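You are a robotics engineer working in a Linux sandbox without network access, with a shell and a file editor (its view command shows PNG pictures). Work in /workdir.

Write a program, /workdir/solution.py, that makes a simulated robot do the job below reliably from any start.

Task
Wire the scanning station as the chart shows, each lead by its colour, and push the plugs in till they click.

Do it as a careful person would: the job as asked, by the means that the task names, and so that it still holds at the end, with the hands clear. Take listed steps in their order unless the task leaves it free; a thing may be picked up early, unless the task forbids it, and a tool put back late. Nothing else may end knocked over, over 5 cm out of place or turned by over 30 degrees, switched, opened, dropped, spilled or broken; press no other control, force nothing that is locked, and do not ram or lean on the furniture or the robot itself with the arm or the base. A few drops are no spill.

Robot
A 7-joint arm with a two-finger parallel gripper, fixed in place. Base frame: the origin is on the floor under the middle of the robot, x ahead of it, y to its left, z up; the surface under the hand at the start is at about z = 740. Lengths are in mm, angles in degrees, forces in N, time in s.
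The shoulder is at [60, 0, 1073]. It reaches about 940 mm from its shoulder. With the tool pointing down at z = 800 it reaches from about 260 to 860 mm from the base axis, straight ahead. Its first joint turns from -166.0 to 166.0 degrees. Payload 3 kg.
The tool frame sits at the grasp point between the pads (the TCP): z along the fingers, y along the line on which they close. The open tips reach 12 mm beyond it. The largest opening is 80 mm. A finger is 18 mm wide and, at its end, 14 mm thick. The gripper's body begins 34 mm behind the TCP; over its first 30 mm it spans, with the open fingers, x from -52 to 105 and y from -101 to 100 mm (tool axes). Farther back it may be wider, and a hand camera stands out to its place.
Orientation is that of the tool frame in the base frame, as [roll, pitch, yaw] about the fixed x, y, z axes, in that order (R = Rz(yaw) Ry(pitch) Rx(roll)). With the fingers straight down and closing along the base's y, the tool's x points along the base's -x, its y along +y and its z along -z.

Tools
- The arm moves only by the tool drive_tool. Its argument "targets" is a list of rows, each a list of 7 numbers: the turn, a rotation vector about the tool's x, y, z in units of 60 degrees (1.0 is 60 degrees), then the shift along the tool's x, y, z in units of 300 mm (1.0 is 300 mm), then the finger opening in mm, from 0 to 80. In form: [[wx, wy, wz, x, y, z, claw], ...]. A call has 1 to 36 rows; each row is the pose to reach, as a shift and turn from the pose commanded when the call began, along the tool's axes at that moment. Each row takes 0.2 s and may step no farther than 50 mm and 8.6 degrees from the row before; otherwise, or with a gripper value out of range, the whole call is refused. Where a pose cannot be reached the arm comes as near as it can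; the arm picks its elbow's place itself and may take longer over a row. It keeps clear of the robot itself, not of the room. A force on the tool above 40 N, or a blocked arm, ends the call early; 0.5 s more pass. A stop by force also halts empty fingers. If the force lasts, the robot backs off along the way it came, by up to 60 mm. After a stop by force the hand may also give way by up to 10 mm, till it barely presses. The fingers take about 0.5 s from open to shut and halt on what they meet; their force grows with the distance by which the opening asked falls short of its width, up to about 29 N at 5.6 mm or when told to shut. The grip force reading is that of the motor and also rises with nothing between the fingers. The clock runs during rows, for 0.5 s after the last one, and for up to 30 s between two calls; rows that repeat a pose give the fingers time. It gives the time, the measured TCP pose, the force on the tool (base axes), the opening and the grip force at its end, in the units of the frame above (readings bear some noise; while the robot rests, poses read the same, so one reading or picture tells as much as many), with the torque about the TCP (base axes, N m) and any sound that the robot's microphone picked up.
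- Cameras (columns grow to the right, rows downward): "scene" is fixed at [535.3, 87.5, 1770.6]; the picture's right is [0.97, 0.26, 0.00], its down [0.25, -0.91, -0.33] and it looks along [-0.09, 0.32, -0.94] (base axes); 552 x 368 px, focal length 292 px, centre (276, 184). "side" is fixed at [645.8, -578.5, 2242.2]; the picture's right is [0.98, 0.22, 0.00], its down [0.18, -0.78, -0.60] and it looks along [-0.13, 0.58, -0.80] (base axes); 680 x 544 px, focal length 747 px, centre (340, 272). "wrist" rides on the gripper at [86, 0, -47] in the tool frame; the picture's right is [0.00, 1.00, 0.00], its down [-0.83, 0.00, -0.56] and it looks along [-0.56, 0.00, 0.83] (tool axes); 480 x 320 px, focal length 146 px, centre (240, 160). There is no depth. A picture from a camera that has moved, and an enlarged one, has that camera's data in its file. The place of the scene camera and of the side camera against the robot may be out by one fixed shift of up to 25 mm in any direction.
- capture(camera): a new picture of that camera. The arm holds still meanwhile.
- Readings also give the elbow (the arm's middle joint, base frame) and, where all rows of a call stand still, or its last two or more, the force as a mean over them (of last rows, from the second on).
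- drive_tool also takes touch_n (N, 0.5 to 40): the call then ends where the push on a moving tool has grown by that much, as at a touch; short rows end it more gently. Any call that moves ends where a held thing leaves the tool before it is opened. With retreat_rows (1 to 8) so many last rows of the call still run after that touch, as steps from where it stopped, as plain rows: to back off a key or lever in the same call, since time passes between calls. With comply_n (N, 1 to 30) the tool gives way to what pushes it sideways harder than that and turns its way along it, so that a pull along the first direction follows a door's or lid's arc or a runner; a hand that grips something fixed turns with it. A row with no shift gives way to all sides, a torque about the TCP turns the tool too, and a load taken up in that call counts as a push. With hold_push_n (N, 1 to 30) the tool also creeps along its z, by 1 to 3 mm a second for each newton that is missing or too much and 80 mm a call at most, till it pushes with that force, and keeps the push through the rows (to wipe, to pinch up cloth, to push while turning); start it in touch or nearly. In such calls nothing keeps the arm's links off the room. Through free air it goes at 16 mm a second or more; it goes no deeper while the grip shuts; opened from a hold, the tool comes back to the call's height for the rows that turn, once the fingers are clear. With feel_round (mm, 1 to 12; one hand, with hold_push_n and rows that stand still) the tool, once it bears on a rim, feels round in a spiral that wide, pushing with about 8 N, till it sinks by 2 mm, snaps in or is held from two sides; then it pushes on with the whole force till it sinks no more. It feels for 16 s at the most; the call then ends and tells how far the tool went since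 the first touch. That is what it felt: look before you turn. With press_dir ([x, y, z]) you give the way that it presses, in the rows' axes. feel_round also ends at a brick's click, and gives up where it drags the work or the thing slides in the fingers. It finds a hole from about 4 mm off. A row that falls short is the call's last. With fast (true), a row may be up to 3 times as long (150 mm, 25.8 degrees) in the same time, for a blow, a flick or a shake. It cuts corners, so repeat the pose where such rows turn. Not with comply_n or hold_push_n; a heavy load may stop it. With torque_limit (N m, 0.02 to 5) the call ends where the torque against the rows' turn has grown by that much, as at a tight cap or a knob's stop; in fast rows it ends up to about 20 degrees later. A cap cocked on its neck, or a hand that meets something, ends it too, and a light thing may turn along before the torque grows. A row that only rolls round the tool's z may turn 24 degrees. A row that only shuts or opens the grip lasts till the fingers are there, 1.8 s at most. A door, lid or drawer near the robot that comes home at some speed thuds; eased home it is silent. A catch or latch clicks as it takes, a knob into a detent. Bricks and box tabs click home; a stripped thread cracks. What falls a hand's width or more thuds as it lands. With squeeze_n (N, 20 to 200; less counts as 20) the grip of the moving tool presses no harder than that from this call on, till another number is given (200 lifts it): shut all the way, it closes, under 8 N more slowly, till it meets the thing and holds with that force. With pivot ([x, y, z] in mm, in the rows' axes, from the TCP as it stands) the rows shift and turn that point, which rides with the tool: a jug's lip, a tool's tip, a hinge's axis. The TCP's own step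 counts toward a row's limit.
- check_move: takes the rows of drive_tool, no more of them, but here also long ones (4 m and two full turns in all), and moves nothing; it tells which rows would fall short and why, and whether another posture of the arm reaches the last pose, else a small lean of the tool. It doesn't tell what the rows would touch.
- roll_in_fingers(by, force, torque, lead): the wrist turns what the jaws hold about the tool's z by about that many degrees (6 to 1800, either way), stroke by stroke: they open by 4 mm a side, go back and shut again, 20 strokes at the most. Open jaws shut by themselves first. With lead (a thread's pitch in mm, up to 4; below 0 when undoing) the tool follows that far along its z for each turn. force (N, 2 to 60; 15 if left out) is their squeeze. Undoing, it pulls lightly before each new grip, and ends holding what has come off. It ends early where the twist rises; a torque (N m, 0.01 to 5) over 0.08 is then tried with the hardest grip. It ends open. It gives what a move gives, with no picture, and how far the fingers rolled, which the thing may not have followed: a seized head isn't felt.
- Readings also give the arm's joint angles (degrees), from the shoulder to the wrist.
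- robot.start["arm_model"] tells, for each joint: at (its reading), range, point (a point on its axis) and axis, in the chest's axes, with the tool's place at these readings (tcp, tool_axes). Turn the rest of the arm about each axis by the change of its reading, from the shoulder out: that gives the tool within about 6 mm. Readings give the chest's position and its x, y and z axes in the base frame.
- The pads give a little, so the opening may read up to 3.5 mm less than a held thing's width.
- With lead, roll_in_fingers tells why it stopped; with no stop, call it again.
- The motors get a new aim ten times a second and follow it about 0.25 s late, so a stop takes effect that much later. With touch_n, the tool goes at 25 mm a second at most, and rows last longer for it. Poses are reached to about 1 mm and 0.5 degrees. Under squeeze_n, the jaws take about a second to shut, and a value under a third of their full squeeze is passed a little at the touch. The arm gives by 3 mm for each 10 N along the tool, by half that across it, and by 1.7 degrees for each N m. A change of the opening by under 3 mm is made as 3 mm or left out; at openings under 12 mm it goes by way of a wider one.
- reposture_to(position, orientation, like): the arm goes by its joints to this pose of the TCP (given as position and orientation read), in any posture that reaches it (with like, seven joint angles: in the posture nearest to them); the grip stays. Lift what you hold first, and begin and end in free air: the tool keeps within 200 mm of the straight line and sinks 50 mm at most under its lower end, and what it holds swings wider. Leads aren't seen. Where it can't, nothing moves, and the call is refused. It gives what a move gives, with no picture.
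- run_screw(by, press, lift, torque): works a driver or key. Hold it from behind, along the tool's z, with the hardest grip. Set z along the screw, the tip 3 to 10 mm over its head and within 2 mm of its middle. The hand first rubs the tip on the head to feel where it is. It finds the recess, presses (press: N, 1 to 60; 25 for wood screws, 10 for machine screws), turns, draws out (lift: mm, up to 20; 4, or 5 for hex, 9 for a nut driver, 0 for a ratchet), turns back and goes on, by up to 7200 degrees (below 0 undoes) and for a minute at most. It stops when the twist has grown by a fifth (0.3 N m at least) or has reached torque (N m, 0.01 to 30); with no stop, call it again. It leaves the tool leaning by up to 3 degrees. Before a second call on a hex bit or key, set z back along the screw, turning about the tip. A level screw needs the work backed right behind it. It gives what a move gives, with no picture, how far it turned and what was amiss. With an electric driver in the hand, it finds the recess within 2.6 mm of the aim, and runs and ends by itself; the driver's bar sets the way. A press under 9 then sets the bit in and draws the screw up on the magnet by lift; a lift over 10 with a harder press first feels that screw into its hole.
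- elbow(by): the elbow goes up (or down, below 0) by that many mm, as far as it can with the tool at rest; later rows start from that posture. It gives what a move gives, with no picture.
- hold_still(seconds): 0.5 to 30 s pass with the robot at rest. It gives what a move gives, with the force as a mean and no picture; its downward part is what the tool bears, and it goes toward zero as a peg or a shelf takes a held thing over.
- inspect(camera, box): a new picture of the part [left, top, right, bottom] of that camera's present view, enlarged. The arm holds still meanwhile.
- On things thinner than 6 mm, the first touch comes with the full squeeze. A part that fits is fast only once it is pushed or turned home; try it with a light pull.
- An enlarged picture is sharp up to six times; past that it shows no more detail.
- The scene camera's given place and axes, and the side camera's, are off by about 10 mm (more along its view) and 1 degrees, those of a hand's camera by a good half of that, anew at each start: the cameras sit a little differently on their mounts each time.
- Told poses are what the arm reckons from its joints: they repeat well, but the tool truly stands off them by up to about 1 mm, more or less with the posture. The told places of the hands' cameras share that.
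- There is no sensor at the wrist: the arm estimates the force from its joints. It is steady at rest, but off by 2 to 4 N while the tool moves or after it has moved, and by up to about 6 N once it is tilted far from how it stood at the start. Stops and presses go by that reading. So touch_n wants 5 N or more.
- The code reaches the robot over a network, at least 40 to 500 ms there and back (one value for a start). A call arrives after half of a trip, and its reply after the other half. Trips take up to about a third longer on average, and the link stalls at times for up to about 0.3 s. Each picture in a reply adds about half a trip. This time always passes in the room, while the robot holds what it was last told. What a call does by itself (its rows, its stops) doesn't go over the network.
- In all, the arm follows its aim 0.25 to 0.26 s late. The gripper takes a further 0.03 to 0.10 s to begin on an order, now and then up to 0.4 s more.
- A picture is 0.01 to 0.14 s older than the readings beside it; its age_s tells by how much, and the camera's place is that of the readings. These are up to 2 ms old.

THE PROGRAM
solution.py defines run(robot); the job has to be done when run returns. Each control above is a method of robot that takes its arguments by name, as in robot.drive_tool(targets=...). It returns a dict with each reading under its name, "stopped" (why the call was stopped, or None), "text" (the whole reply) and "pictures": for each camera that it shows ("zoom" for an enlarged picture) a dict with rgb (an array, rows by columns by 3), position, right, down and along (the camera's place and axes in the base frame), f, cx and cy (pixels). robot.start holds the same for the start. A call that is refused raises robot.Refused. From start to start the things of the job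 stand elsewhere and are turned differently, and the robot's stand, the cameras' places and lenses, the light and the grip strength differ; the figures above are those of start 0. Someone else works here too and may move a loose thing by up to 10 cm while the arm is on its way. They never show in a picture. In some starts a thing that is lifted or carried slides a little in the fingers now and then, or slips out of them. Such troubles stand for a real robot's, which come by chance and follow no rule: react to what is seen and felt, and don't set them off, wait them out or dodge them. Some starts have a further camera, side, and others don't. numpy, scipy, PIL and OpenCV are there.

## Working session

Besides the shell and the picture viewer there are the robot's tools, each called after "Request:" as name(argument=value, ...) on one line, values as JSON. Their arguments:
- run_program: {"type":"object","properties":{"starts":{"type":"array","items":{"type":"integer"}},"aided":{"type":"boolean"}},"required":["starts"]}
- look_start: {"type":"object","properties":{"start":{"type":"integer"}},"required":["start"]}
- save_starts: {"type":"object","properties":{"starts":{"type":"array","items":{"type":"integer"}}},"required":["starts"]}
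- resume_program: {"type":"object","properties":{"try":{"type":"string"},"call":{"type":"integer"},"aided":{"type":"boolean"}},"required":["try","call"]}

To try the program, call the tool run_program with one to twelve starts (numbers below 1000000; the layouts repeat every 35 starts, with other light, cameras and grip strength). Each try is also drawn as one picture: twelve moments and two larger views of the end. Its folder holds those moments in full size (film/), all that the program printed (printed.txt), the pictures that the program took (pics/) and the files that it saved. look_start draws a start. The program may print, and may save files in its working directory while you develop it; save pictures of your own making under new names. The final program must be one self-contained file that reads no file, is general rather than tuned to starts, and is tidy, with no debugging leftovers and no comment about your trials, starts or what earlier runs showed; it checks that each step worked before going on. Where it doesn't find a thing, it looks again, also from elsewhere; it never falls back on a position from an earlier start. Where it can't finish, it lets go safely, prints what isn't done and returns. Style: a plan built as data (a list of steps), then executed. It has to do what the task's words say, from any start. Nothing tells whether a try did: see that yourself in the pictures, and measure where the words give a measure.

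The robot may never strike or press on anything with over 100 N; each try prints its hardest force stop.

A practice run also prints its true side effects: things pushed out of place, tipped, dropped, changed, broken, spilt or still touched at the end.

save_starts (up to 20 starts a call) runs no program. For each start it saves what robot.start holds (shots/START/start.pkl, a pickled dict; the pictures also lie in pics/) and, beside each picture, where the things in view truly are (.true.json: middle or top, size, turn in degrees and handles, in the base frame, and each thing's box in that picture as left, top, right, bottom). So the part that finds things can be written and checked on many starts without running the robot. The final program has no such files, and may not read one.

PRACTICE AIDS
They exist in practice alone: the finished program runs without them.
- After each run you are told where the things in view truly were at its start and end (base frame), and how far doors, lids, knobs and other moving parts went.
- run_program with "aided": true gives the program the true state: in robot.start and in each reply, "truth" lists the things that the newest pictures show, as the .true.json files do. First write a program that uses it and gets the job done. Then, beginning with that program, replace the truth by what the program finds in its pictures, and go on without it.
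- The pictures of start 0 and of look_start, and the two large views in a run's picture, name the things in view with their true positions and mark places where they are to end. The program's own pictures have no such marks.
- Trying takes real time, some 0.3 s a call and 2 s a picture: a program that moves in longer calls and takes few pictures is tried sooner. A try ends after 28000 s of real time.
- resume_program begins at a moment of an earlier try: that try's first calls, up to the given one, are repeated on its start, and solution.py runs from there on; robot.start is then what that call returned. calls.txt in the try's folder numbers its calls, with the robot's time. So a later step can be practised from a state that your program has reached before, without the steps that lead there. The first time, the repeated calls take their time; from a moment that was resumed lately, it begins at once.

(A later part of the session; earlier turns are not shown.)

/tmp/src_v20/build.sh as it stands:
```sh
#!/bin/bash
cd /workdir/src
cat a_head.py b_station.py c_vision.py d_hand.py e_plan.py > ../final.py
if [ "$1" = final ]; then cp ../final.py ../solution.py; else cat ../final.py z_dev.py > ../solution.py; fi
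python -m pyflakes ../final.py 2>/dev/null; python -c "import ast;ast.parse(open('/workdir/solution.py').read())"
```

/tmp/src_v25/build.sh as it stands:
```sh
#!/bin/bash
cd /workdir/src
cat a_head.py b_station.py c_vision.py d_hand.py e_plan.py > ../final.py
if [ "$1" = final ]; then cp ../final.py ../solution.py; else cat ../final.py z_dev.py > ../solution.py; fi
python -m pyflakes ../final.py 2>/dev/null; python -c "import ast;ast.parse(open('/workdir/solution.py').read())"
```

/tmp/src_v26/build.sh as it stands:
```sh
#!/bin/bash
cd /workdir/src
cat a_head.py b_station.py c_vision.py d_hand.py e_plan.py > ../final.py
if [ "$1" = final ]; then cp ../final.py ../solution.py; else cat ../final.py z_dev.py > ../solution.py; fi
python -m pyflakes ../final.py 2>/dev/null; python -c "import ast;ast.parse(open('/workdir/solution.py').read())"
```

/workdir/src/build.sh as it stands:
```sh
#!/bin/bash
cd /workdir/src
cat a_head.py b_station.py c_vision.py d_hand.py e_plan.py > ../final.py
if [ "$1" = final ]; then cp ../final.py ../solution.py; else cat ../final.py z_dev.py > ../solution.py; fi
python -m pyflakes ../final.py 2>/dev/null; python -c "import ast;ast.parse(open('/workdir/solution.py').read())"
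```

```bash
cd /workdir; cat src/d_hand.py
```

```text
# ---------------------------------------------------------------- handling a plug

Grip = namedtuple("Grip", "position heading lean opening slide")   # slide: come down so far behind
Site = namedtuple("Site", "plug obstacles neighbours")

HAND_OUTLINE = np.array([[x, y, -34] for x in (-27, 27) for y in range(-100, 101, 20)]
                        + [[x, y, z] for x, z in ((-52, -46), (105, -34)) for y in (-45, 0, 45)]
                        + [[x, y, 12] for x in (-10, 10) for y in (-32, 32)], float)
LEANS, UTMOST_LEAN = (0, 7, 14), 20
LANE = -220.0
GRIP_FORCE = 60


def clear_of_devices(position, heading, lean):
    x, y, z = (position + HAND_OUTLINE @ tool_axes(heading, lean).T).T
    return bool(np.all((x < -5) | (x < 40) & (beside_devices(y, 6) | (z > DEVICE_HEIGHT + 3))))


def within_room(arm, position, heading, lean):
    return arm.can_reach(position, heading, lean) and clear_of_devices(position, heading, lean)


def choose_grip(arm, site, leans, failed, backwards=False):
    """The grip that keeps the fingers clearest of other things, or None if there is no room for one."""
    plug = site.plug
    along = bearing(plug.axes[:, 0])
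    bottom = max(0.0, plug.position[2] - height_of(plug) / 2 - 1.5)
    middle = plug.position - 2 * toward(along)
    choices = []
    for lean, skew, slide, margin in itertools.product(
            leans, (0, -10, 10, -20, 20, -30, 30), (0, 10, 20, 30), (6, 10, 14, 22)):
        heading = along + skew + 180 * backwards
        opening = width_of(plug) + margin + 0.45 * abs(skew)

        def zones(points):
            u, v, _ = ((points - middle) @ turn(UP * heading)).T
            return abs(u + slide) < 11, (u > -slide - 11) & (u < 11), abs(v) < opening / 2, abs(v) < opening / 2 + 15

        _, swept, _, abreast = zones(site.neighbours)
        if np.sum(swept & abreast) > 8 or (slide and (skew or backwards)):
            continue
        landing, swept, inside, abreast = zones(site.obstacles)
        tips = max(bottom + 2.5, 4.8 if np.sum(swept & abreast) > 8 else 0)
        position = middle * [1, 1, 0] + UP * (tips + 12 + 0.13 * lean)
        if not all(within_room(arm, position - back * toward(heading), heading, lean) for back in (0, slide)):
            continue
        weights = np.select([landing & inside, landing & abreast, swept & inside, swept & abreast], [3, 0.7, 0.8, 0.2])
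        cost = (weights[site.obstacles[:, 2] > tips + 1].sum() + 0.3 * weights.sum() * (tips > bottom + 2.5)
                + lean + abs(skew) + 0.8 * slide + 0.8 * abs(margin - 14)
                + 80 * sum(abs(opening - old.opening) < 3 and slide == old.slide for old in failed))
        choices.append((cost, Grip(position, heading, lean, opening, slide)))
    return min(choices, key=lambda choice: choice[0], default=(None, None))[1]


def choose_pinch(arm, survey, plug):
    """A grip on a free stretch of the cord behind a plug, or None."""
    cord = survey.cord(plug, 150)
    crowd = np.maximum(survey.others(plug.colour), survey.leads[plug.colour])
    choices = []
    for k, lean, backwards in itertools.product(range(4, len(cord) - 3), LEANS, (0, 1)):
        heading = bearing(cord[k - 3] - cord[k + 3]) + 180 * backwards
        position = cord[k] + UP * (13 + 0.13 * lean)
        if cord[k, 0] > BENCH_EDGE + 12 and within_room(arm, position, heading, lean):
            beside = np.delete(grid(cord[k], heading, 13, 28), np.s_[21:36], 0)
            cost = survey.at(crowd, beside).sum() + 3 * k + lean + 20 * backwards
            choices.append((cost, Grip(position, heading, lean, 24.0, 0)))
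    return min(choices, key=lambda choice: choice[0], default=(None, None))[1]


class Hand:
    """Takes plugs up, carries them, lays them down and pushes them home."""

    def __init__(self, arm):
        self.arm = arm
        self.white = np.ones(3, np.float32)
        self.held = None            # the plug between the fingers, in the tool's frame

    def rise(self, height=125.0):
        arm = self.arm
        if arm.target[2] < height - 1:
            arm.travel(arm.target * [1, 1, 0] + UP * height, arm.heading, arm.lean)

    def view_from_above(self, place, offset, half):
        """A picture of a box about a place, from a camera at about that offset from it."""
        arm = self.arm
        eye = place * [1, 1, 0] + offset
        lean = -12 if eye[0] < -165 else 0
        position = eye - tool_axes(0, lean) @ CAMERA_PLACE
        position[0] = min(position[0], -45)
        self.rise()
        arm.travel(arm.within_reach(position, 0, lean), 0, lean, opening=50)
        return paint(arm.look(box_corners(place, half)), self.white)

    def survey(self, aside=0.0):
        arm, views = self.arm, []
        self.rise()
        for y in sorted((340 + aside, aside, aside - 340), reverse=arm.target[1] > 0):
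            arm.travel(arm.within_reach(vec(-110, y, 290), 0, -15), 0, -15, opening=50)
            views.append(arm.look(box_corners(vec(-160, y), vec(145, 225))))
        self.white = white_balance(views[1])
        return Survey([paint(view, self.white) for view in views])

    def close_survey(self, survey, colours):
        """A closer look at some leads of a survey, with what hangs of them over the bench's edge."""
        points = np.concatenate([survey.lead(colour) for colour in colours])
        low, high = points.min(0) - vec(20, 30), points.max(0) + vec(20, 30)
        if low[0] < BENCH_EDGE - 25:
            low[0] = BENCH_EDGE - 130
        view = self.view_from_above((low + high) / 2, vec(-30, 0, 340), (high - low) / 2)
        return Survey([view], survey.found)

    def examine(self, guess):
        """Look closely at a spotted plug: its exact pose, and what stands round it."""
        views = [self.view_from_above(guess.position + UP * 6, offset, vec(45, 45, 12))
                 for offset in (vec(-85, 70, 230), vec(-85, -70, 230), vec(15, 0, 230))][::-1]
        quality, plug = measure_plug(views, guess)
        return Site(plug, obstacles_round(views, plug), neighbours_of(views[0], plug)) if quality > 0.45 else None

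    def close_on(self, grip, width, thing):
        arm = self.arm
        landing = grip.position - grip.slide * toward(grip.heading)
        arm.travel(landing * [1, 1, 0] + UP * 110, grip.heading, grip.lean, grip.opening)
        arm.travel(landing + UP * 45, grip.heading, grip.lean)
        if arm.go(landing + UP * 18, step=10, touch_n=9):
            arm.go(landing, step=2.5, touch_n=9)
        if grip.slide and arm.position[2] < landing[2] + 2.5:
            arm.go(grip.position, step=5, touch_n=9)
        if np.linalg.norm(arm.position - grip.position) > 3:
            raise Setback(f"something kept the fingers from the {thing}")
        arm.go(opening=0, rest=2, squeeze_n=GRIP_FORCE)
        if not -3.5 < arm.gap - width < 1.0:
            arm.go(opening=grip.opening, rest=2)
            raise Setback(f"the fingers did not close on the {thing} alone")

    def tug(self, colour, pinch, place):
        """Pinch a cord and draw it to a place, so that its plug trails out of a tight spot."""
        arm = self.arm
        self.close_on(pinch, CORD_WIDTH, f"{colour} cord")
        for goal in (arm.target + UP * 12, place + UP * 26, place + UP * 16):
            if not arm.go(goal, step=10, touch_n=8):
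                break
        self.let_go()

    def take(self, plug, grip):
        arm = self.arm
        self.close_on(grip, width_of(plug), f"{plug.colour} plug")
        along = plug.axes[:, 0] @ toward(grip.heading)
        pitch = math.degrees(math.asin(plug.axes[2, 0]))
        axes = turn(UP * (grip.heading + 180 * (along < 0))) @ turn([0, -pitch * (abs(pitch) > 2.5), 0])
        middle = plug.position.copy()
        middle[2] = max(middle[2] - 1, height_of(plug) / 2)
        self.held = plug._replace(position=(middle - arm.position) @ arm.axes * [1, 0, 1], axes=arm.axes.T @ axes)

    def carry(self, position, heading=None, lean=None, step=25.0, limit=11):
        arm = self.arm
        heading = None if heading is None else arm.nearest_heading(heading, position)
        start = arm.target
        arrived = arm.go(position, heading, lean, step=step, touch_n=limit)
        if arm.gap < 6:
            colour, self.held = self.held.colour, None
            raise Setback(f"the {colour} plug slipped out of the fingers")
        if not arrived:
            back = start - arm.target
            arm.go(arm.target + back * 60 / max(np.linalg.norm(back), 60), step=step, touch_n=limit)
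            raise Setback(f"the {self.held.colour} lead caught on something")

    def lift(self, height):
        """Draw the plug back a little, out from under whatever lies on its tip, and raise it."""
        arm = self.arm
        back = -12 * arm.axes @ self.held.axes[:, 0] * [1, 1, 0]
        if not clear_of_devices(arm.target + back, arm.heading, arm.lean):
            back = np.zeros(3)
        self.carry(arm.target + back + UP * 4)
        self.carry(arm.target * [1, 1, 0] + UP * height)

    def review(self):
        """Look at the held plug, and note where it now sits between the fingers."""
        arm = self.arm
        guess = self.held._replace(position=arm.position + arm.axes @ self.held.position,
                                   axes=arm.axes @ self.held.axes)
        view = paint(arm.look(box_corners(guess.position, vec(22, 22, 13))), self.white)
        quality, plug = fit_plug([view], guess, (1, 1, 1, 0.7, 2, 0.7), (2, 1.5, 1, 0.7))
        slipped = fit_plug([view], guess, (4, 1, 4, 0.7, 10, 0.7), (6, 4, 3, 2, 1.2, 0.7))
        if slipped[0] > quality + (0.12 if guess.colour == "black" else 0.02):
            quality, plug = slipped
        if quality > 0.45:
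            self.held = plug._replace(position=(plug.position - arm.position) @ arm.axes * [1, 0, 1],
                                      axes=arm.axes.T @ plug.axes)

    def level_lean(self):
        """The lean at which the held plug lies level."""
        tip = self.held.axes[:, 0]
        return math.degrees(math.atan2(tip[2], abs(tip[0])))

    def let_go(self):
        arm = self.arm
        arm.go(opening=arm.gap + 13, rest=2)
        self.held = None
        arm.resume()
        arm.go(arm.target + UP * 30, step=10, touch_n=11)

    def lower(self):
        """Set the held plug down where the hand is."""
        arm = self.arm
        lean = float(np.clip(self.level_lean(), -10, 14))
        below = -(tool_axes(0, lean) @ self.held.position)[2] + max(PLUGS[self.held.colour][:2]) / 2
        floor = arm.target * [1, 1, 0] + UP * max(below, 14.5 + 0.13 * abs(lean))
        if arm.go(floor + UP * 12, lean=lean, step=10, touch_n=8):
            arm.go(floor, step=2.5, touch_n=8)
        self.let_go()

    def lay_down(self, place, heading=0.0):
        """Lay the held plug at a place, by default with its tip toward the devices."""
        self.carry(place + UP * self.arm.target[2], heading + 180 * (self.held.axes[0, 0] > 0))
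        self.lower()

    def tip_over(self, place, way):
        """Roll the held plug past its edge just above a place, and let it settle on its flat side."""
        arm = self.arm
        self.carry(place + UP * 62, 0 if self.held.axes[0, 0] < 0 else 180, 0)
        if arm.go(roll=45 * way, touch_n=11):
            arm.go(opening=45, roll=45 * way, rest=3)
            self.held = None
            arm.go(arm.target - 45 * arm.axes[:, 2], roll=45 * way, step=15)

    def press(self, seat, front):
        """Feel for the socket and push the held plug in, rocking it if it sticks; tell whether it clicked."""
        arm = self.arm

        def push(force, *pose, **options):
            arm.go(*pose, rest=4, hold_push_n=force, press_dir=(arm.axes.T @ vec(1, 0)).tolist(), **options)
            return any("snap" in sound or "click" in sound for sound in arm.sounds)

        arm.sounds.clear()
        clicked = push(25, feel_round=5)
        entered = arm.position[0] > seat[0] - PLUGS[self.held.colour].tip + 2.5 and arm.gap > 6
        if entered and not clicked:
            arm.resume()
            lean, pivot = arm.lean, arm.target + arm.axes @ front
            clicked = any(push(28, pivot - tool_axes(0, lean + rock) @ front, 0, lean + rock, step=1)
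                          for rock in (0, 3, 7, 0, -3, -7, 0))
        if clicked and not arm.reply["stopped"]:
            push(4)         # ease off, or the hand springs forward as it opens
        return clicked

    def plug_in(self, name):
        """From in front of a socket and above it: push the held plug home and let go."""
        arm, tip = self.arm, PLUGS[self.held.colour].tip
        for _ in range(3):
            self.review()
            lean = self.level_lean()
            front = self.held.position + HALF_BODY * self.held.axes[:, 0]
            seat = socket_place(name) - tool_axes(0, lean) @ front
            if not (-10 < lean < UTMOST_LEAN + 4 and seat[0] < -11 and arm.can_reach(seat, 0, lean, leeway=5)):
                raise Setback(f"the {self.held.colour} plug sits badly in the fingers")
            self.carry(seat - vec(tip + 14, 0), 0, lean, step=10)
            self.carry(seat - vec(tip + 3, 0), step=10)
            if self.press(seat, front):
                self.let_go()
                return
            self.carry(arm.target - vec(tip + 12, 0), step=3, limit=35)
            arm.resume()
            self.carry(seat - vec(tip + 20, 0), step=5)
        raise Setback(f"the {self.held.colour} plug did not click into {name}")
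```

```bash
cd /workdir; cat src/e_plan.py; cat src/z_dev.py; cat src/z_shuffle.py
```

```text
# ---------------------------------------------------------------- the job

Park = namedtuple("Park", "colour side beyond")             # side: 1 left, -1 right
Connect = namedtuple("Connect", "colour socket side lane_end", defaults=[None])

# Blue and black have the longest way to go and would end under the other cords, so they wait
# at the ends of the bench and come last, along a lane in front of what is plugged in by then.
PLAN = [
    Park("blue", 1, 395),
    Park("black", -1, 395),
    Connect("red", "printer POWER", 1),
    Connect("red", "supply ONE", 1),
    Connect("green", "printer DATA", 1),
    Connect("green", "computer PRINT", 1),
    Connect("yellow", "reader DATA", -1),
    Connect("yellow", "computer READ", -1),
    Connect("blue", "scale DATA", -1, lane_end=-230),
    Connect("blue", "computer WEIGH", -1),
    Connect("black", "supply TWO", 1, lane_end=320),
    Connect("black", "computer POWER", 1),
]
CONNECTIONS = [step for step in PLAN if isinstance(step, Connect)]
LINE_UP = ("blue", "red", "green", "yellow", "black")      # from left to right, as the plan needs them
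ATTEMPTS, ROUNDS = 8, 3


class Job:
    def __init__(self, arm):
        self.arm, self.hand = arm, Hand(arm)
        self.filled = {}            # socket: colour
        self.settled = set()        # leads that are not shifted for the sake of others
        self.survey = None
        self.current = False        # whether nothing was touched since the survey
        self.taken = None           # the latest plug taken up, as it lay
        self.failures, self.failed_grips, self.phantoms = 0, [], []
        self.ways = itertools.cycle((1, -1))

    def look_over(self):
        if not self.current:
            self.survey = self.hand.survey((0, 0, 90, -90)[self.failures % 4])
            self.current = True

    def loose(self, colour, side):
        """The loose plugs of a lead in the latest survey, the one farthest to that side first."""
        plugs = [plug for plug in self.survey.plugs(colour)
                 if all(np.linalg.norm(plug.position - place) > 10 for place in self.phantoms)]
        plugs = plugs[:2 - list(self.filled.values()).count(colour)]
        return sorted(plugs, key=lambda plug: -side * plug.position[1])

    def foremost(self, colour, side):
        """How far to that side the farther plug of a lead lies."""
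        return max(side * plug.position[1] for plug in self.survey.plugs(colour)[:2])

    def free_place(self, wish, plug, usable=lambda place: True):
        neighbours = [other for other in self.loose(plug.colour, 1)
                      if np.linalg.norm(other.position - plug.position) > 15]

        def suits(place):
            arched = place[0] > -170 and any(abs(place[1] - SOCKETS[name].y) < 40 for name in self.filled)
            return not arched and self.arm.can_reach(place, 0, -3) and usable(place)

        return self.survey.clearing(wish, plug.colour, neighbours, suits)

    def tug(self, plug):
        pinch = choose_pinch(self.arm, self.survey, plug)
        if pinch is not None:
            slack = np.linalg.norm(pinch.position - plug.position)
            wish = plug.position + (slack + 50) * toward(bearing(pinch.position - plug.position))
            place = self.free_place(wish, plug, lambda place: np.linalg.norm(place - plug.position) > slack + 40
                                    and within_room(self.arm, place + UP * 16, pinch.heading, pinch.lean))
            self.hand.tug(plug.colour, pinch, place)

    def pick_up(self, guess, leans=LEANS, flat=False):
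        """Take a plug from behind; one that can't be taken so is first brought to a better place."""
        arm, hand, failed = self.arm, self.hand, self.failed_grips
        self.current = False
        site = hand.examine(guess)
        if site is None:
            self.phantoms.append(guess.position)
            raise Setback(f"the {guess.colour} plug is not where it was seen")
        plug = site.plug
        proper = choose_grip(arm, site, leans, failed)
        grip = proper or choose_grip(arm, site, LEANS, failed) or choose_grip(arm, site, LEANS, failed, backwards=True)
        if grip is None or len(failed) >= 2:
            failed.clear()
            self.tug(plug)
            raise Setback(f"the hand had no room to take the {plug.colour} plug")
        failed.append(grip)
        hand.take(plug, grip)
        failed.clear()
        self.taken = plug
        if not proper or (flat and (plug.on_side or not -9 < hand.level_lean() < UTMOST_LEAN + 2)):
            place = self.free_place(vec(-180, 0.9 * plug.position[1]), plug, lambda place: place[0] < -140)
            hand.lift(50)
            if plug.on_side:
                hand.tip_over(place, next(self.ways))
            else:
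                hand.lay_down(place)
            raise Setback(f"the {plug.colour} plug lay awkwardly")

    def unhook(self, pair, colours):
        """Take the plug whose cord runs first over and then under the other lead, and lay it inside that one."""
        choices = [(crossings[0].distance, plug, other, crossings[-1].point)
                   for colour, other in (colours, colours[::-1]) for plug in pair.plugs(colour)[:2]
                   if (crossings := pair.crossings(plug, other)) and crossings[0].on_top]
        if not choices:
            raise Setback("the {} and {} leads are tangled".format(*colours))
        _, plug, other, anchor = min(choices, key=lambda choice: choice[0])
        wish = np.mean([end.position - 55 * end.axes[:, 0] for end in pair.plugs(other)[:2]], 0)
        place = self.free_place(wish, plug,
                                lambda place: pair.encloses(other, place) != pair.encloses(other, plug.position))
        self.pick_up(plug)
        self.hand.lift(65)
        self.hand.lay_down(place, np.clip(bearing(place - anchor), -40, 40))

    def next_aside(self, step, other):
        """The step that has to come first for two leads to part cleanly, if any."""
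        colours = (step.colour, other)
        for _ in range(3):
            if not self.survey.uppermost(*colours):
                return None
            pair = self.hand.close_survey(self.survey, colours)
            tops = pair.uppermost(*colours)
            if len(tops) < 2:
                break
            self.unhook(pair, colours)
            self.look_over()
        if len(tops) != 1:
            return None
        top, under = colours if step.colour in tops else colours[::-1]
        away = 1 if LINE_UP.index(top) < LINE_UP.index(under) else -1
        if top == other:
            reach = (away * pair.lead(under)[:, 1]).max() if away == step.side else self.foremost(under, away)
            excess = reach - (away * pair.lead(top)[:, 1]).min()
            if excess > 15:
                return Park(top, away, min(excess + 50, 220) - self.foremost(top, -away))
        elif isinstance(step, Connect) and any(pair.encloses(top, plug.position) for plug in pair.plugs(under)[:2]):
            return Park(top, away, self.foremost(under, away) + 45)
        return None

    def clear_way(self, step):
        """Part the lead of a step from those that it would drag along."""
        for other in PLUGS:
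            for _ in range(2 * (other not in self.settled)):
                aside = self.insist(self.next_aside, step, other)
                if aside is None:
                    break
                self.carry_out(aside)
                self.settled.discard(other)

    def park(self, step):
        """Lay both plugs of a lead beyond a line to one side, the outer one first."""
        def short_of(limit):
            return [plug for plug in self.loose(step.colour, step.side) if step.side * plug.position[1] < limit]

        for _ in range(3):
            if not short_of(step.beyond):
                break
            both = len(short_of(step.beyond + 60)) == len(self.loose(step.colour, step.side))
            limit = step.beyond + 60 * both
            plug = short_of(limit)[0]
            place = self.free_place(vec(-140, step.side * (limit + 30 + 10 * both)), plug,
                                    lambda place: step.side * place[1] > limit + 12)
            self.pick_up(plug)
            self.hand.lift(55)
            self.hand.lay_down(place)
            self.look_over()
        if short_of(step.beyond) or (len(self.loose(step.colour, step.side)) < 2 and self.failures < 3):
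            raise Setback(f"the {step.colour} lead may still be in the way")

    def connect(self, step):
        arm, hand, socket = self.arm, self.hand, socket_place(step.socket)
        partner = next(other.socket for other in CONNECTIONS if other.colour == step.colour and other != step)
        plugs = self.loose(step.colour, np.sign(socket[1] - SOCKETS[partner].y))
        if not plugs:
            self.phantoms.clear()
            raise Setback(f"no loose {step.colour} plug is in sight")
        leans = [lean for lean in LEANS if arm.can_reach(socket - vec(12, 0), 0, lean - 2)] or [UTMOST_LEAN]
        self.pick_up(plugs[self.failures // 4 % len(plugs)], leans, flat=True)
        way = socket[1] - arm.target[1]
        height = 85.0 if self.filled else 60.0
        if step.lane_end and abs(way) > 340 and partner not in self.filled:
            hand.lift(40)
            hand.carry(vec(LANE, arm.target[1] + math.copysign(70, way), 40), math.copysign(35, way))
            hand.carry(vec(LANE, step.lane_end, 40), math.copysign(65, way))
            hand.carry(vec(LANE + 40, (socket[1] + step.lane_end) / 2, height), math.copysign(20, way))
        else:
            hand.lift(height)
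            if abs(wrap(arm.heading)) > 45:
                hand.carry(vec(min(arm.target[0], -130), arm.target[1] + way / 3, height), 0)
        hand.carry(vec(-62, socket[1], height), 0)
        hand.plug_in(step.socket)
        self.filled[step.socket] = step.colour

    def recover(self):
        """After a setback: lay down what the hand holds, and take the hand up."""
        arm, hand = self.arm, self.hand
        self.current = False
        if hand.held is not None:
            try:
                place = self.free_place(arm.target * [1, 1, 0], self.taken)
                hand.carry(vec(min(arm.target[0], -70), arm.target[1], max(arm.target[2], 70)))
                hand.lay_down(place)
            except Setback:
                if hand.held is not None:
                    hand.lower()
        elif arm.target[2] < 80:
            arm.go(opening=max(arm.gap, 26), rest=1)
        arm.go(arm.target * [1, 1, 0] + UP * max(arm.target[2], 125))
        arm.bend_elbow()

    def insist(self, action, *arguments):
        """Try an action till it works, from a fresh survey each time."""
        self.failed_grips, self.phantoms = [], []
        for self.failures in range(ATTEMPTS):
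            try:
                self.look_over()
                return action(*arguments)
            except Setback as setback:
                print(f"Trying again: {setback}.")
                self.recover()
        return None

    def carry_out(self, step):
        if step.colour not in self.settled:
            self.settled.add(step.colour)
            self.clear_way(step)
        self.insist(self.park if isinstance(step, Park) else self.connect, step)

    def seated(self, name, colour):
        """Look whether a plug of this colour sits in a socket, right up to its shoulder."""
        home = Plug(colour, socket_place(name) - vec(HALF_BODY, 0), np.eye(3), False)
        views = []
        for aside, needed in ((0, 0.65), (-70, 0.5), (70, 0.4)):
            views.append(self.hand.view_from_above(home.position, vec(-125, aside, 240), vec(28, 24, 10)))
            quality, plug = fit_plug(views, home, (5, 1.5, 0.7, 1, 2, 2), (6, 4, 3, 2, 1.2, 0.8))
            if quality > needed and plug.position[0] > home.position[0] - 2:
                return True
        return False

    def execute(self):
        steps = PLAN
        for _ in range(ROUNDS):
            for step in steps:
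                self.carry_out(step)
            for name in SOCKETS:
                if name in self.filled and not self.seated(name, self.filled[name]):
                    print(f"The plug in {name} has come loose.")
                    del self.filled[name]
            steps = self.undone()
            if not steps:
                return

    def undone(self):
        return [step for step in CONNECTIONS if step.socket not in self.filled]


def run(robot):
    arm = Arm(robot)
    job = Job(arm)
    try:
        find_station(arm)
        job.execute()
        job.hand.rise(220)
    except (Setback, robot.Refused) as trouble:
        print(f"Stopped: {trouble}.")
        job.recover()
    missing = [f"{step.colour} to {step.socket}" for step in job.undone()]
    print("Not done: " + ", ".join(missing) if missing else "All ten plugs are home.")


# ---- development logging (not part of the final file)
import pickle as _pk, functools as _ft
_LOG=open('dev.log','w'); _S={'n':0,'arm':None,'k':0}
def _log(*a): print(f"[{_S['n']}|{_S['arm'].reply['clock']:.0f}]",*a,file=_LOG,flush=True)
def _r(x,n=1): return np.round(np.asarray(x,float),n).tolist()
def _pl(p): return f"{p.colour} {_r(p.position)} hd={bearing(p.axes[:,0]):.0f} pitch={math.degrees(math.asin(p.axes[2,0])):.1f} roll={math.degrees(math.asin(p.axes[2,1])):.1f} side={int(p.on_side)}"
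def _wrap(owner,name,after=None,before=None):
    f=owner[name] if isinstance(owner,dict) else getattr(owner,name)
    def g(*a,**k):
        if before: before(*a,**k)
        r=f(*a,**k)
        if after: after(r,*a,**k)
        return r
    if isinstance(owner,dict): owner[name]=g
    else: setattr(owner,name,g)
class _Proxy:
    def __init__(s,r): s._r=r; s.start=r.start; s.Refused=r.Refused
    def __getattr__(s,n):
        def call(**k):
            r=getattr(s._r,n)(**k); _S['n']+=1
            if r.get('truth') and r.get('pictures') and n!='drive_tool': _S['truth']=r['truth']
            if n=='drive_tool' and (r['stopped'] and 'feel_round' not in k): _log('  stop:',r['stopped'][:90],_r(r['wrist_force']),r['finger_gap'],_r(_S['arm'].frame.T@(r['position']-_S['arm'].origin)))
            if 'out of reach' in r['text']: _log('  SHORT',[v for k,v in r.items() if k.startswith('out of')],r['joint angles'])
            if n=='drive_tool' and r['joint angles'][3]<40: _log('  elbow',r['joint angles'][3])
            if r.get('heard') and r['heard']!='snap': _log('  heard',r['heard'])
            if 'feel_round' in k: _log('  feel:',(r['stopped'] or '')[18:60],r.get('heard'),_r(_S['arm'].frame.T@r.get('the tool went since the first touch',[0,0,0])))
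            return r
        return call
def _true(colour,near):
    arm=_S['arm']; T=[t for t in _S.get('truth',[]) if t['name']==colour+' plug']
    if not T: return ''
    t=min(T,key=lambda t:np.linalg.norm(arm.frame.T@(t['centre']-arm.origin)-near)); hd=t['yaw']+90-bearing(arm.frame[:,0])
    return f" TRUE {_r(arm.frame.T@(t['centre']-arm.origin)+toward(hd)*(t['size'][2]/2-PLUGS[colour].tip-15))} hd={wrap(hd):.0f} tilt={t['tilt']}"
def _ortho(r,self,*a):
    V=r.views; k=np.argmin([abs(r.floor[...,1]-v.eye[1]) for v in V],0)
    im=np.choose(k[...,None],[v.sample(v.rgb,r.floor+UP*4,0.) for v in V]).transpose(1,0,2)[::-1,::-1][:(330 if len(V)>1 else 400)]
    cv2.imwrite(f"sv{_S['n']:04d}.jpg",im[...,::-1].astype(np.uint8))
def _dump(tag,*objs): _pk.dump(objs,open(f"{tag}{_S['n']:04d}.dat",'wb'))
def _raw(views): return [(v.picture,v.eye,v.axes) for v in views]
_wrap(Arm,'__init__',after=lambda r,s,*a:_S.update(arm=s))
_wrap(globals(),'find_row',after=lambda r,v:_log('row',round(r[0],2),None if r[1] is None else _r(r[1],0),r[2]))
_wrap(globals(),'fit_station',after=lambda r,arm,*a:_log('station',r,_r(arm.origin),round(bearing(arm.frame[:,0]),2),_r(arm.mount,2)))
_wrap(Hand,'survey',after=_ortho)
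_wrap(Job,'unhook',before=lambda s,p,c:_log('UNHOOK',*c))
_wrap(Hand,'close_survey',after=lambda r,s,sv,c:(_ortho(r,s),_log('pair',*c,[[(int(x.distance),int(x.on_top)) for x in r.crossings(p,b)] for a,b in (c,c[::-1]) for p in r.plugs(a)[:2]])))
_wrap(Job,'carry_out',before=lambda s,st:_log('==',*st))
_wrap(Hand,'lay_down',before=lambda s,w,*a:_log('move',s.held.colour,'->',_r(w[:2],0)))
_wrap(Hand,'tug',before=lambda s,c,g,w:_log('TUG',c,_r(g.position,0),round(g.heading),'->',_r(w[:2],0)))
_wrap(Hand,'tip_over',before=lambda s,w,k:_log('TIP',_r(w[:2],0),k))
_wrap(Setback,'__init__',before=lambda s,*a:_log('SETBACK',*a,'gap',_S['arm'].gap))
_wrap(globals(),'measure_plug',after=lambda r,V,g:(_log(f'seen q={r[0]:.2f}',_pl(r[1]),_true(g.colour,r[1].position)),r[0]<.7 and _dump('ex',_raw(V),tuple(g))))
_wrap(globals(),'choose_grip',after=lambda g,arm,p,*a,**k:_log('grip',g and f"skew={wrap(g.heading-bearing(p.plug.axes[:,0])):.0f} lean={g.lean} open={g.opening:.0f} slide={g.slide} z={g.position[2]:.1f}"))
_wrap(Hand,'take',after=lambda r,s,*a:_log('took',_r(s.held.position),round(s.level_lean(),1)))
_wrap(globals(),'fit_plug',after=lambda r,V,g,*a:_S.update(fit=_S.get('fit',[])[-3:]+[(r,V,g)]))
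def _rev(r,s):
    F=_S['fit'][-2:]; _dump('held',_raw(F[0][1]),tuple(F[0][2]),s.white,_S.get('truth'),s.arm.frame,s.arm.origin,s.arm.position,s.arm.axes)
    _log('review q',[round(f[0][0],2) for f in F],'held',_r(s.held.position),round(s.level_lean(),1),'at',_r(s.arm.position+s.arm.axes@s.held.position),_true(s.held.colour,s.arm.position))
_wrap(Hand,'review',after=_rev)
_wrap(Arm,'go',after=lambda r,s,*a,**k:k.get('opening')==0 and _log('  closed',s.gap,s.reply['grasp_force']))
_wrap(Hand,'press',after=lambda r,s,seat,tip:_log('press',r,round(s.arm.lean-s.level_lean(),1),_r(s.arm.position-seat),s.arm.gap))
def _seat(r,s,name,c):
    (q,p),V,g=_S['fit'][-1]; _log('seated',name,r,f'q={q:.2f}',_r(p.position-g.position),_true(c,g.position))
    if q<.6: _dump('seat',_raw(V),tuple(g),s.hand.white)
_wrap(Job,'seated',after=_seat)
_run=run
def run(robot): _run(_Proxy(robot))

_execute=Job.execute
def _shuffled(self):
    rng=np.random.default_rng(int(self.arm.robot.start['pictures']['wrist']['rgb'].astype(int).sum()))
    pairs=[[(0,1),(2,3)],[(0,1),(3,4)],[(1,2),(3,4)],[(1,2),(2,3)],[(0,1),(1,2)]][rng.integers(5)]
    moved=set()
    for pr in pairs:
        i,j=pr if rng.random()<.5 else pr[::-1]
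        if i in moved: i,j=j,i
        top,under=LINE_UP[i],LINE_UP[j]; moved|={i,j}; sg=1 if i<j else -1
        self.look_over()
        mid=np.mean([p.position for p in self.survey.plugs(under)[:2]],0)*[1,1,0]+vec(rng.uniform(-80,80),sg*rng.uniform(-20,85))
        mid[0]=np.clip(mid[0],-200,-70); hd=rng.uniform(-35,35)
        old=[p.position for p in self.loose(top,-sg)]
        _log('SHUFFLE',top,'on',under,_r(mid,0),round(hd))
        for k,s in enumerate((-sg,sg)):
            def act():
                P=self.loose(top,-sg)
                if k: P=sorted(P,key=lambda p:-np.linalg.norm(p.position-(mid-sg*36*toward(hd+90))))
                if not P: raise Setback('none')
                self.pick_up(P[0]); self.hand.lift(55); self.hand.lay_down(mid+s*36*toward(hd+90),hd)
            self.insist(act)
    _log('SHUFFLED')
    _execute(self)
Job.execute=_shuffled
```

```bash
cd /workdir; src/build.sh final; wc solution.py; cmp solution.py final.py; grep -n "open(\|truth\|pickle" solution.py; ls runs | tail -5
```

```text
 1225  7109 59945 solution.py
034_start198
034_start199
034_start202
034_start206
034_start209
```

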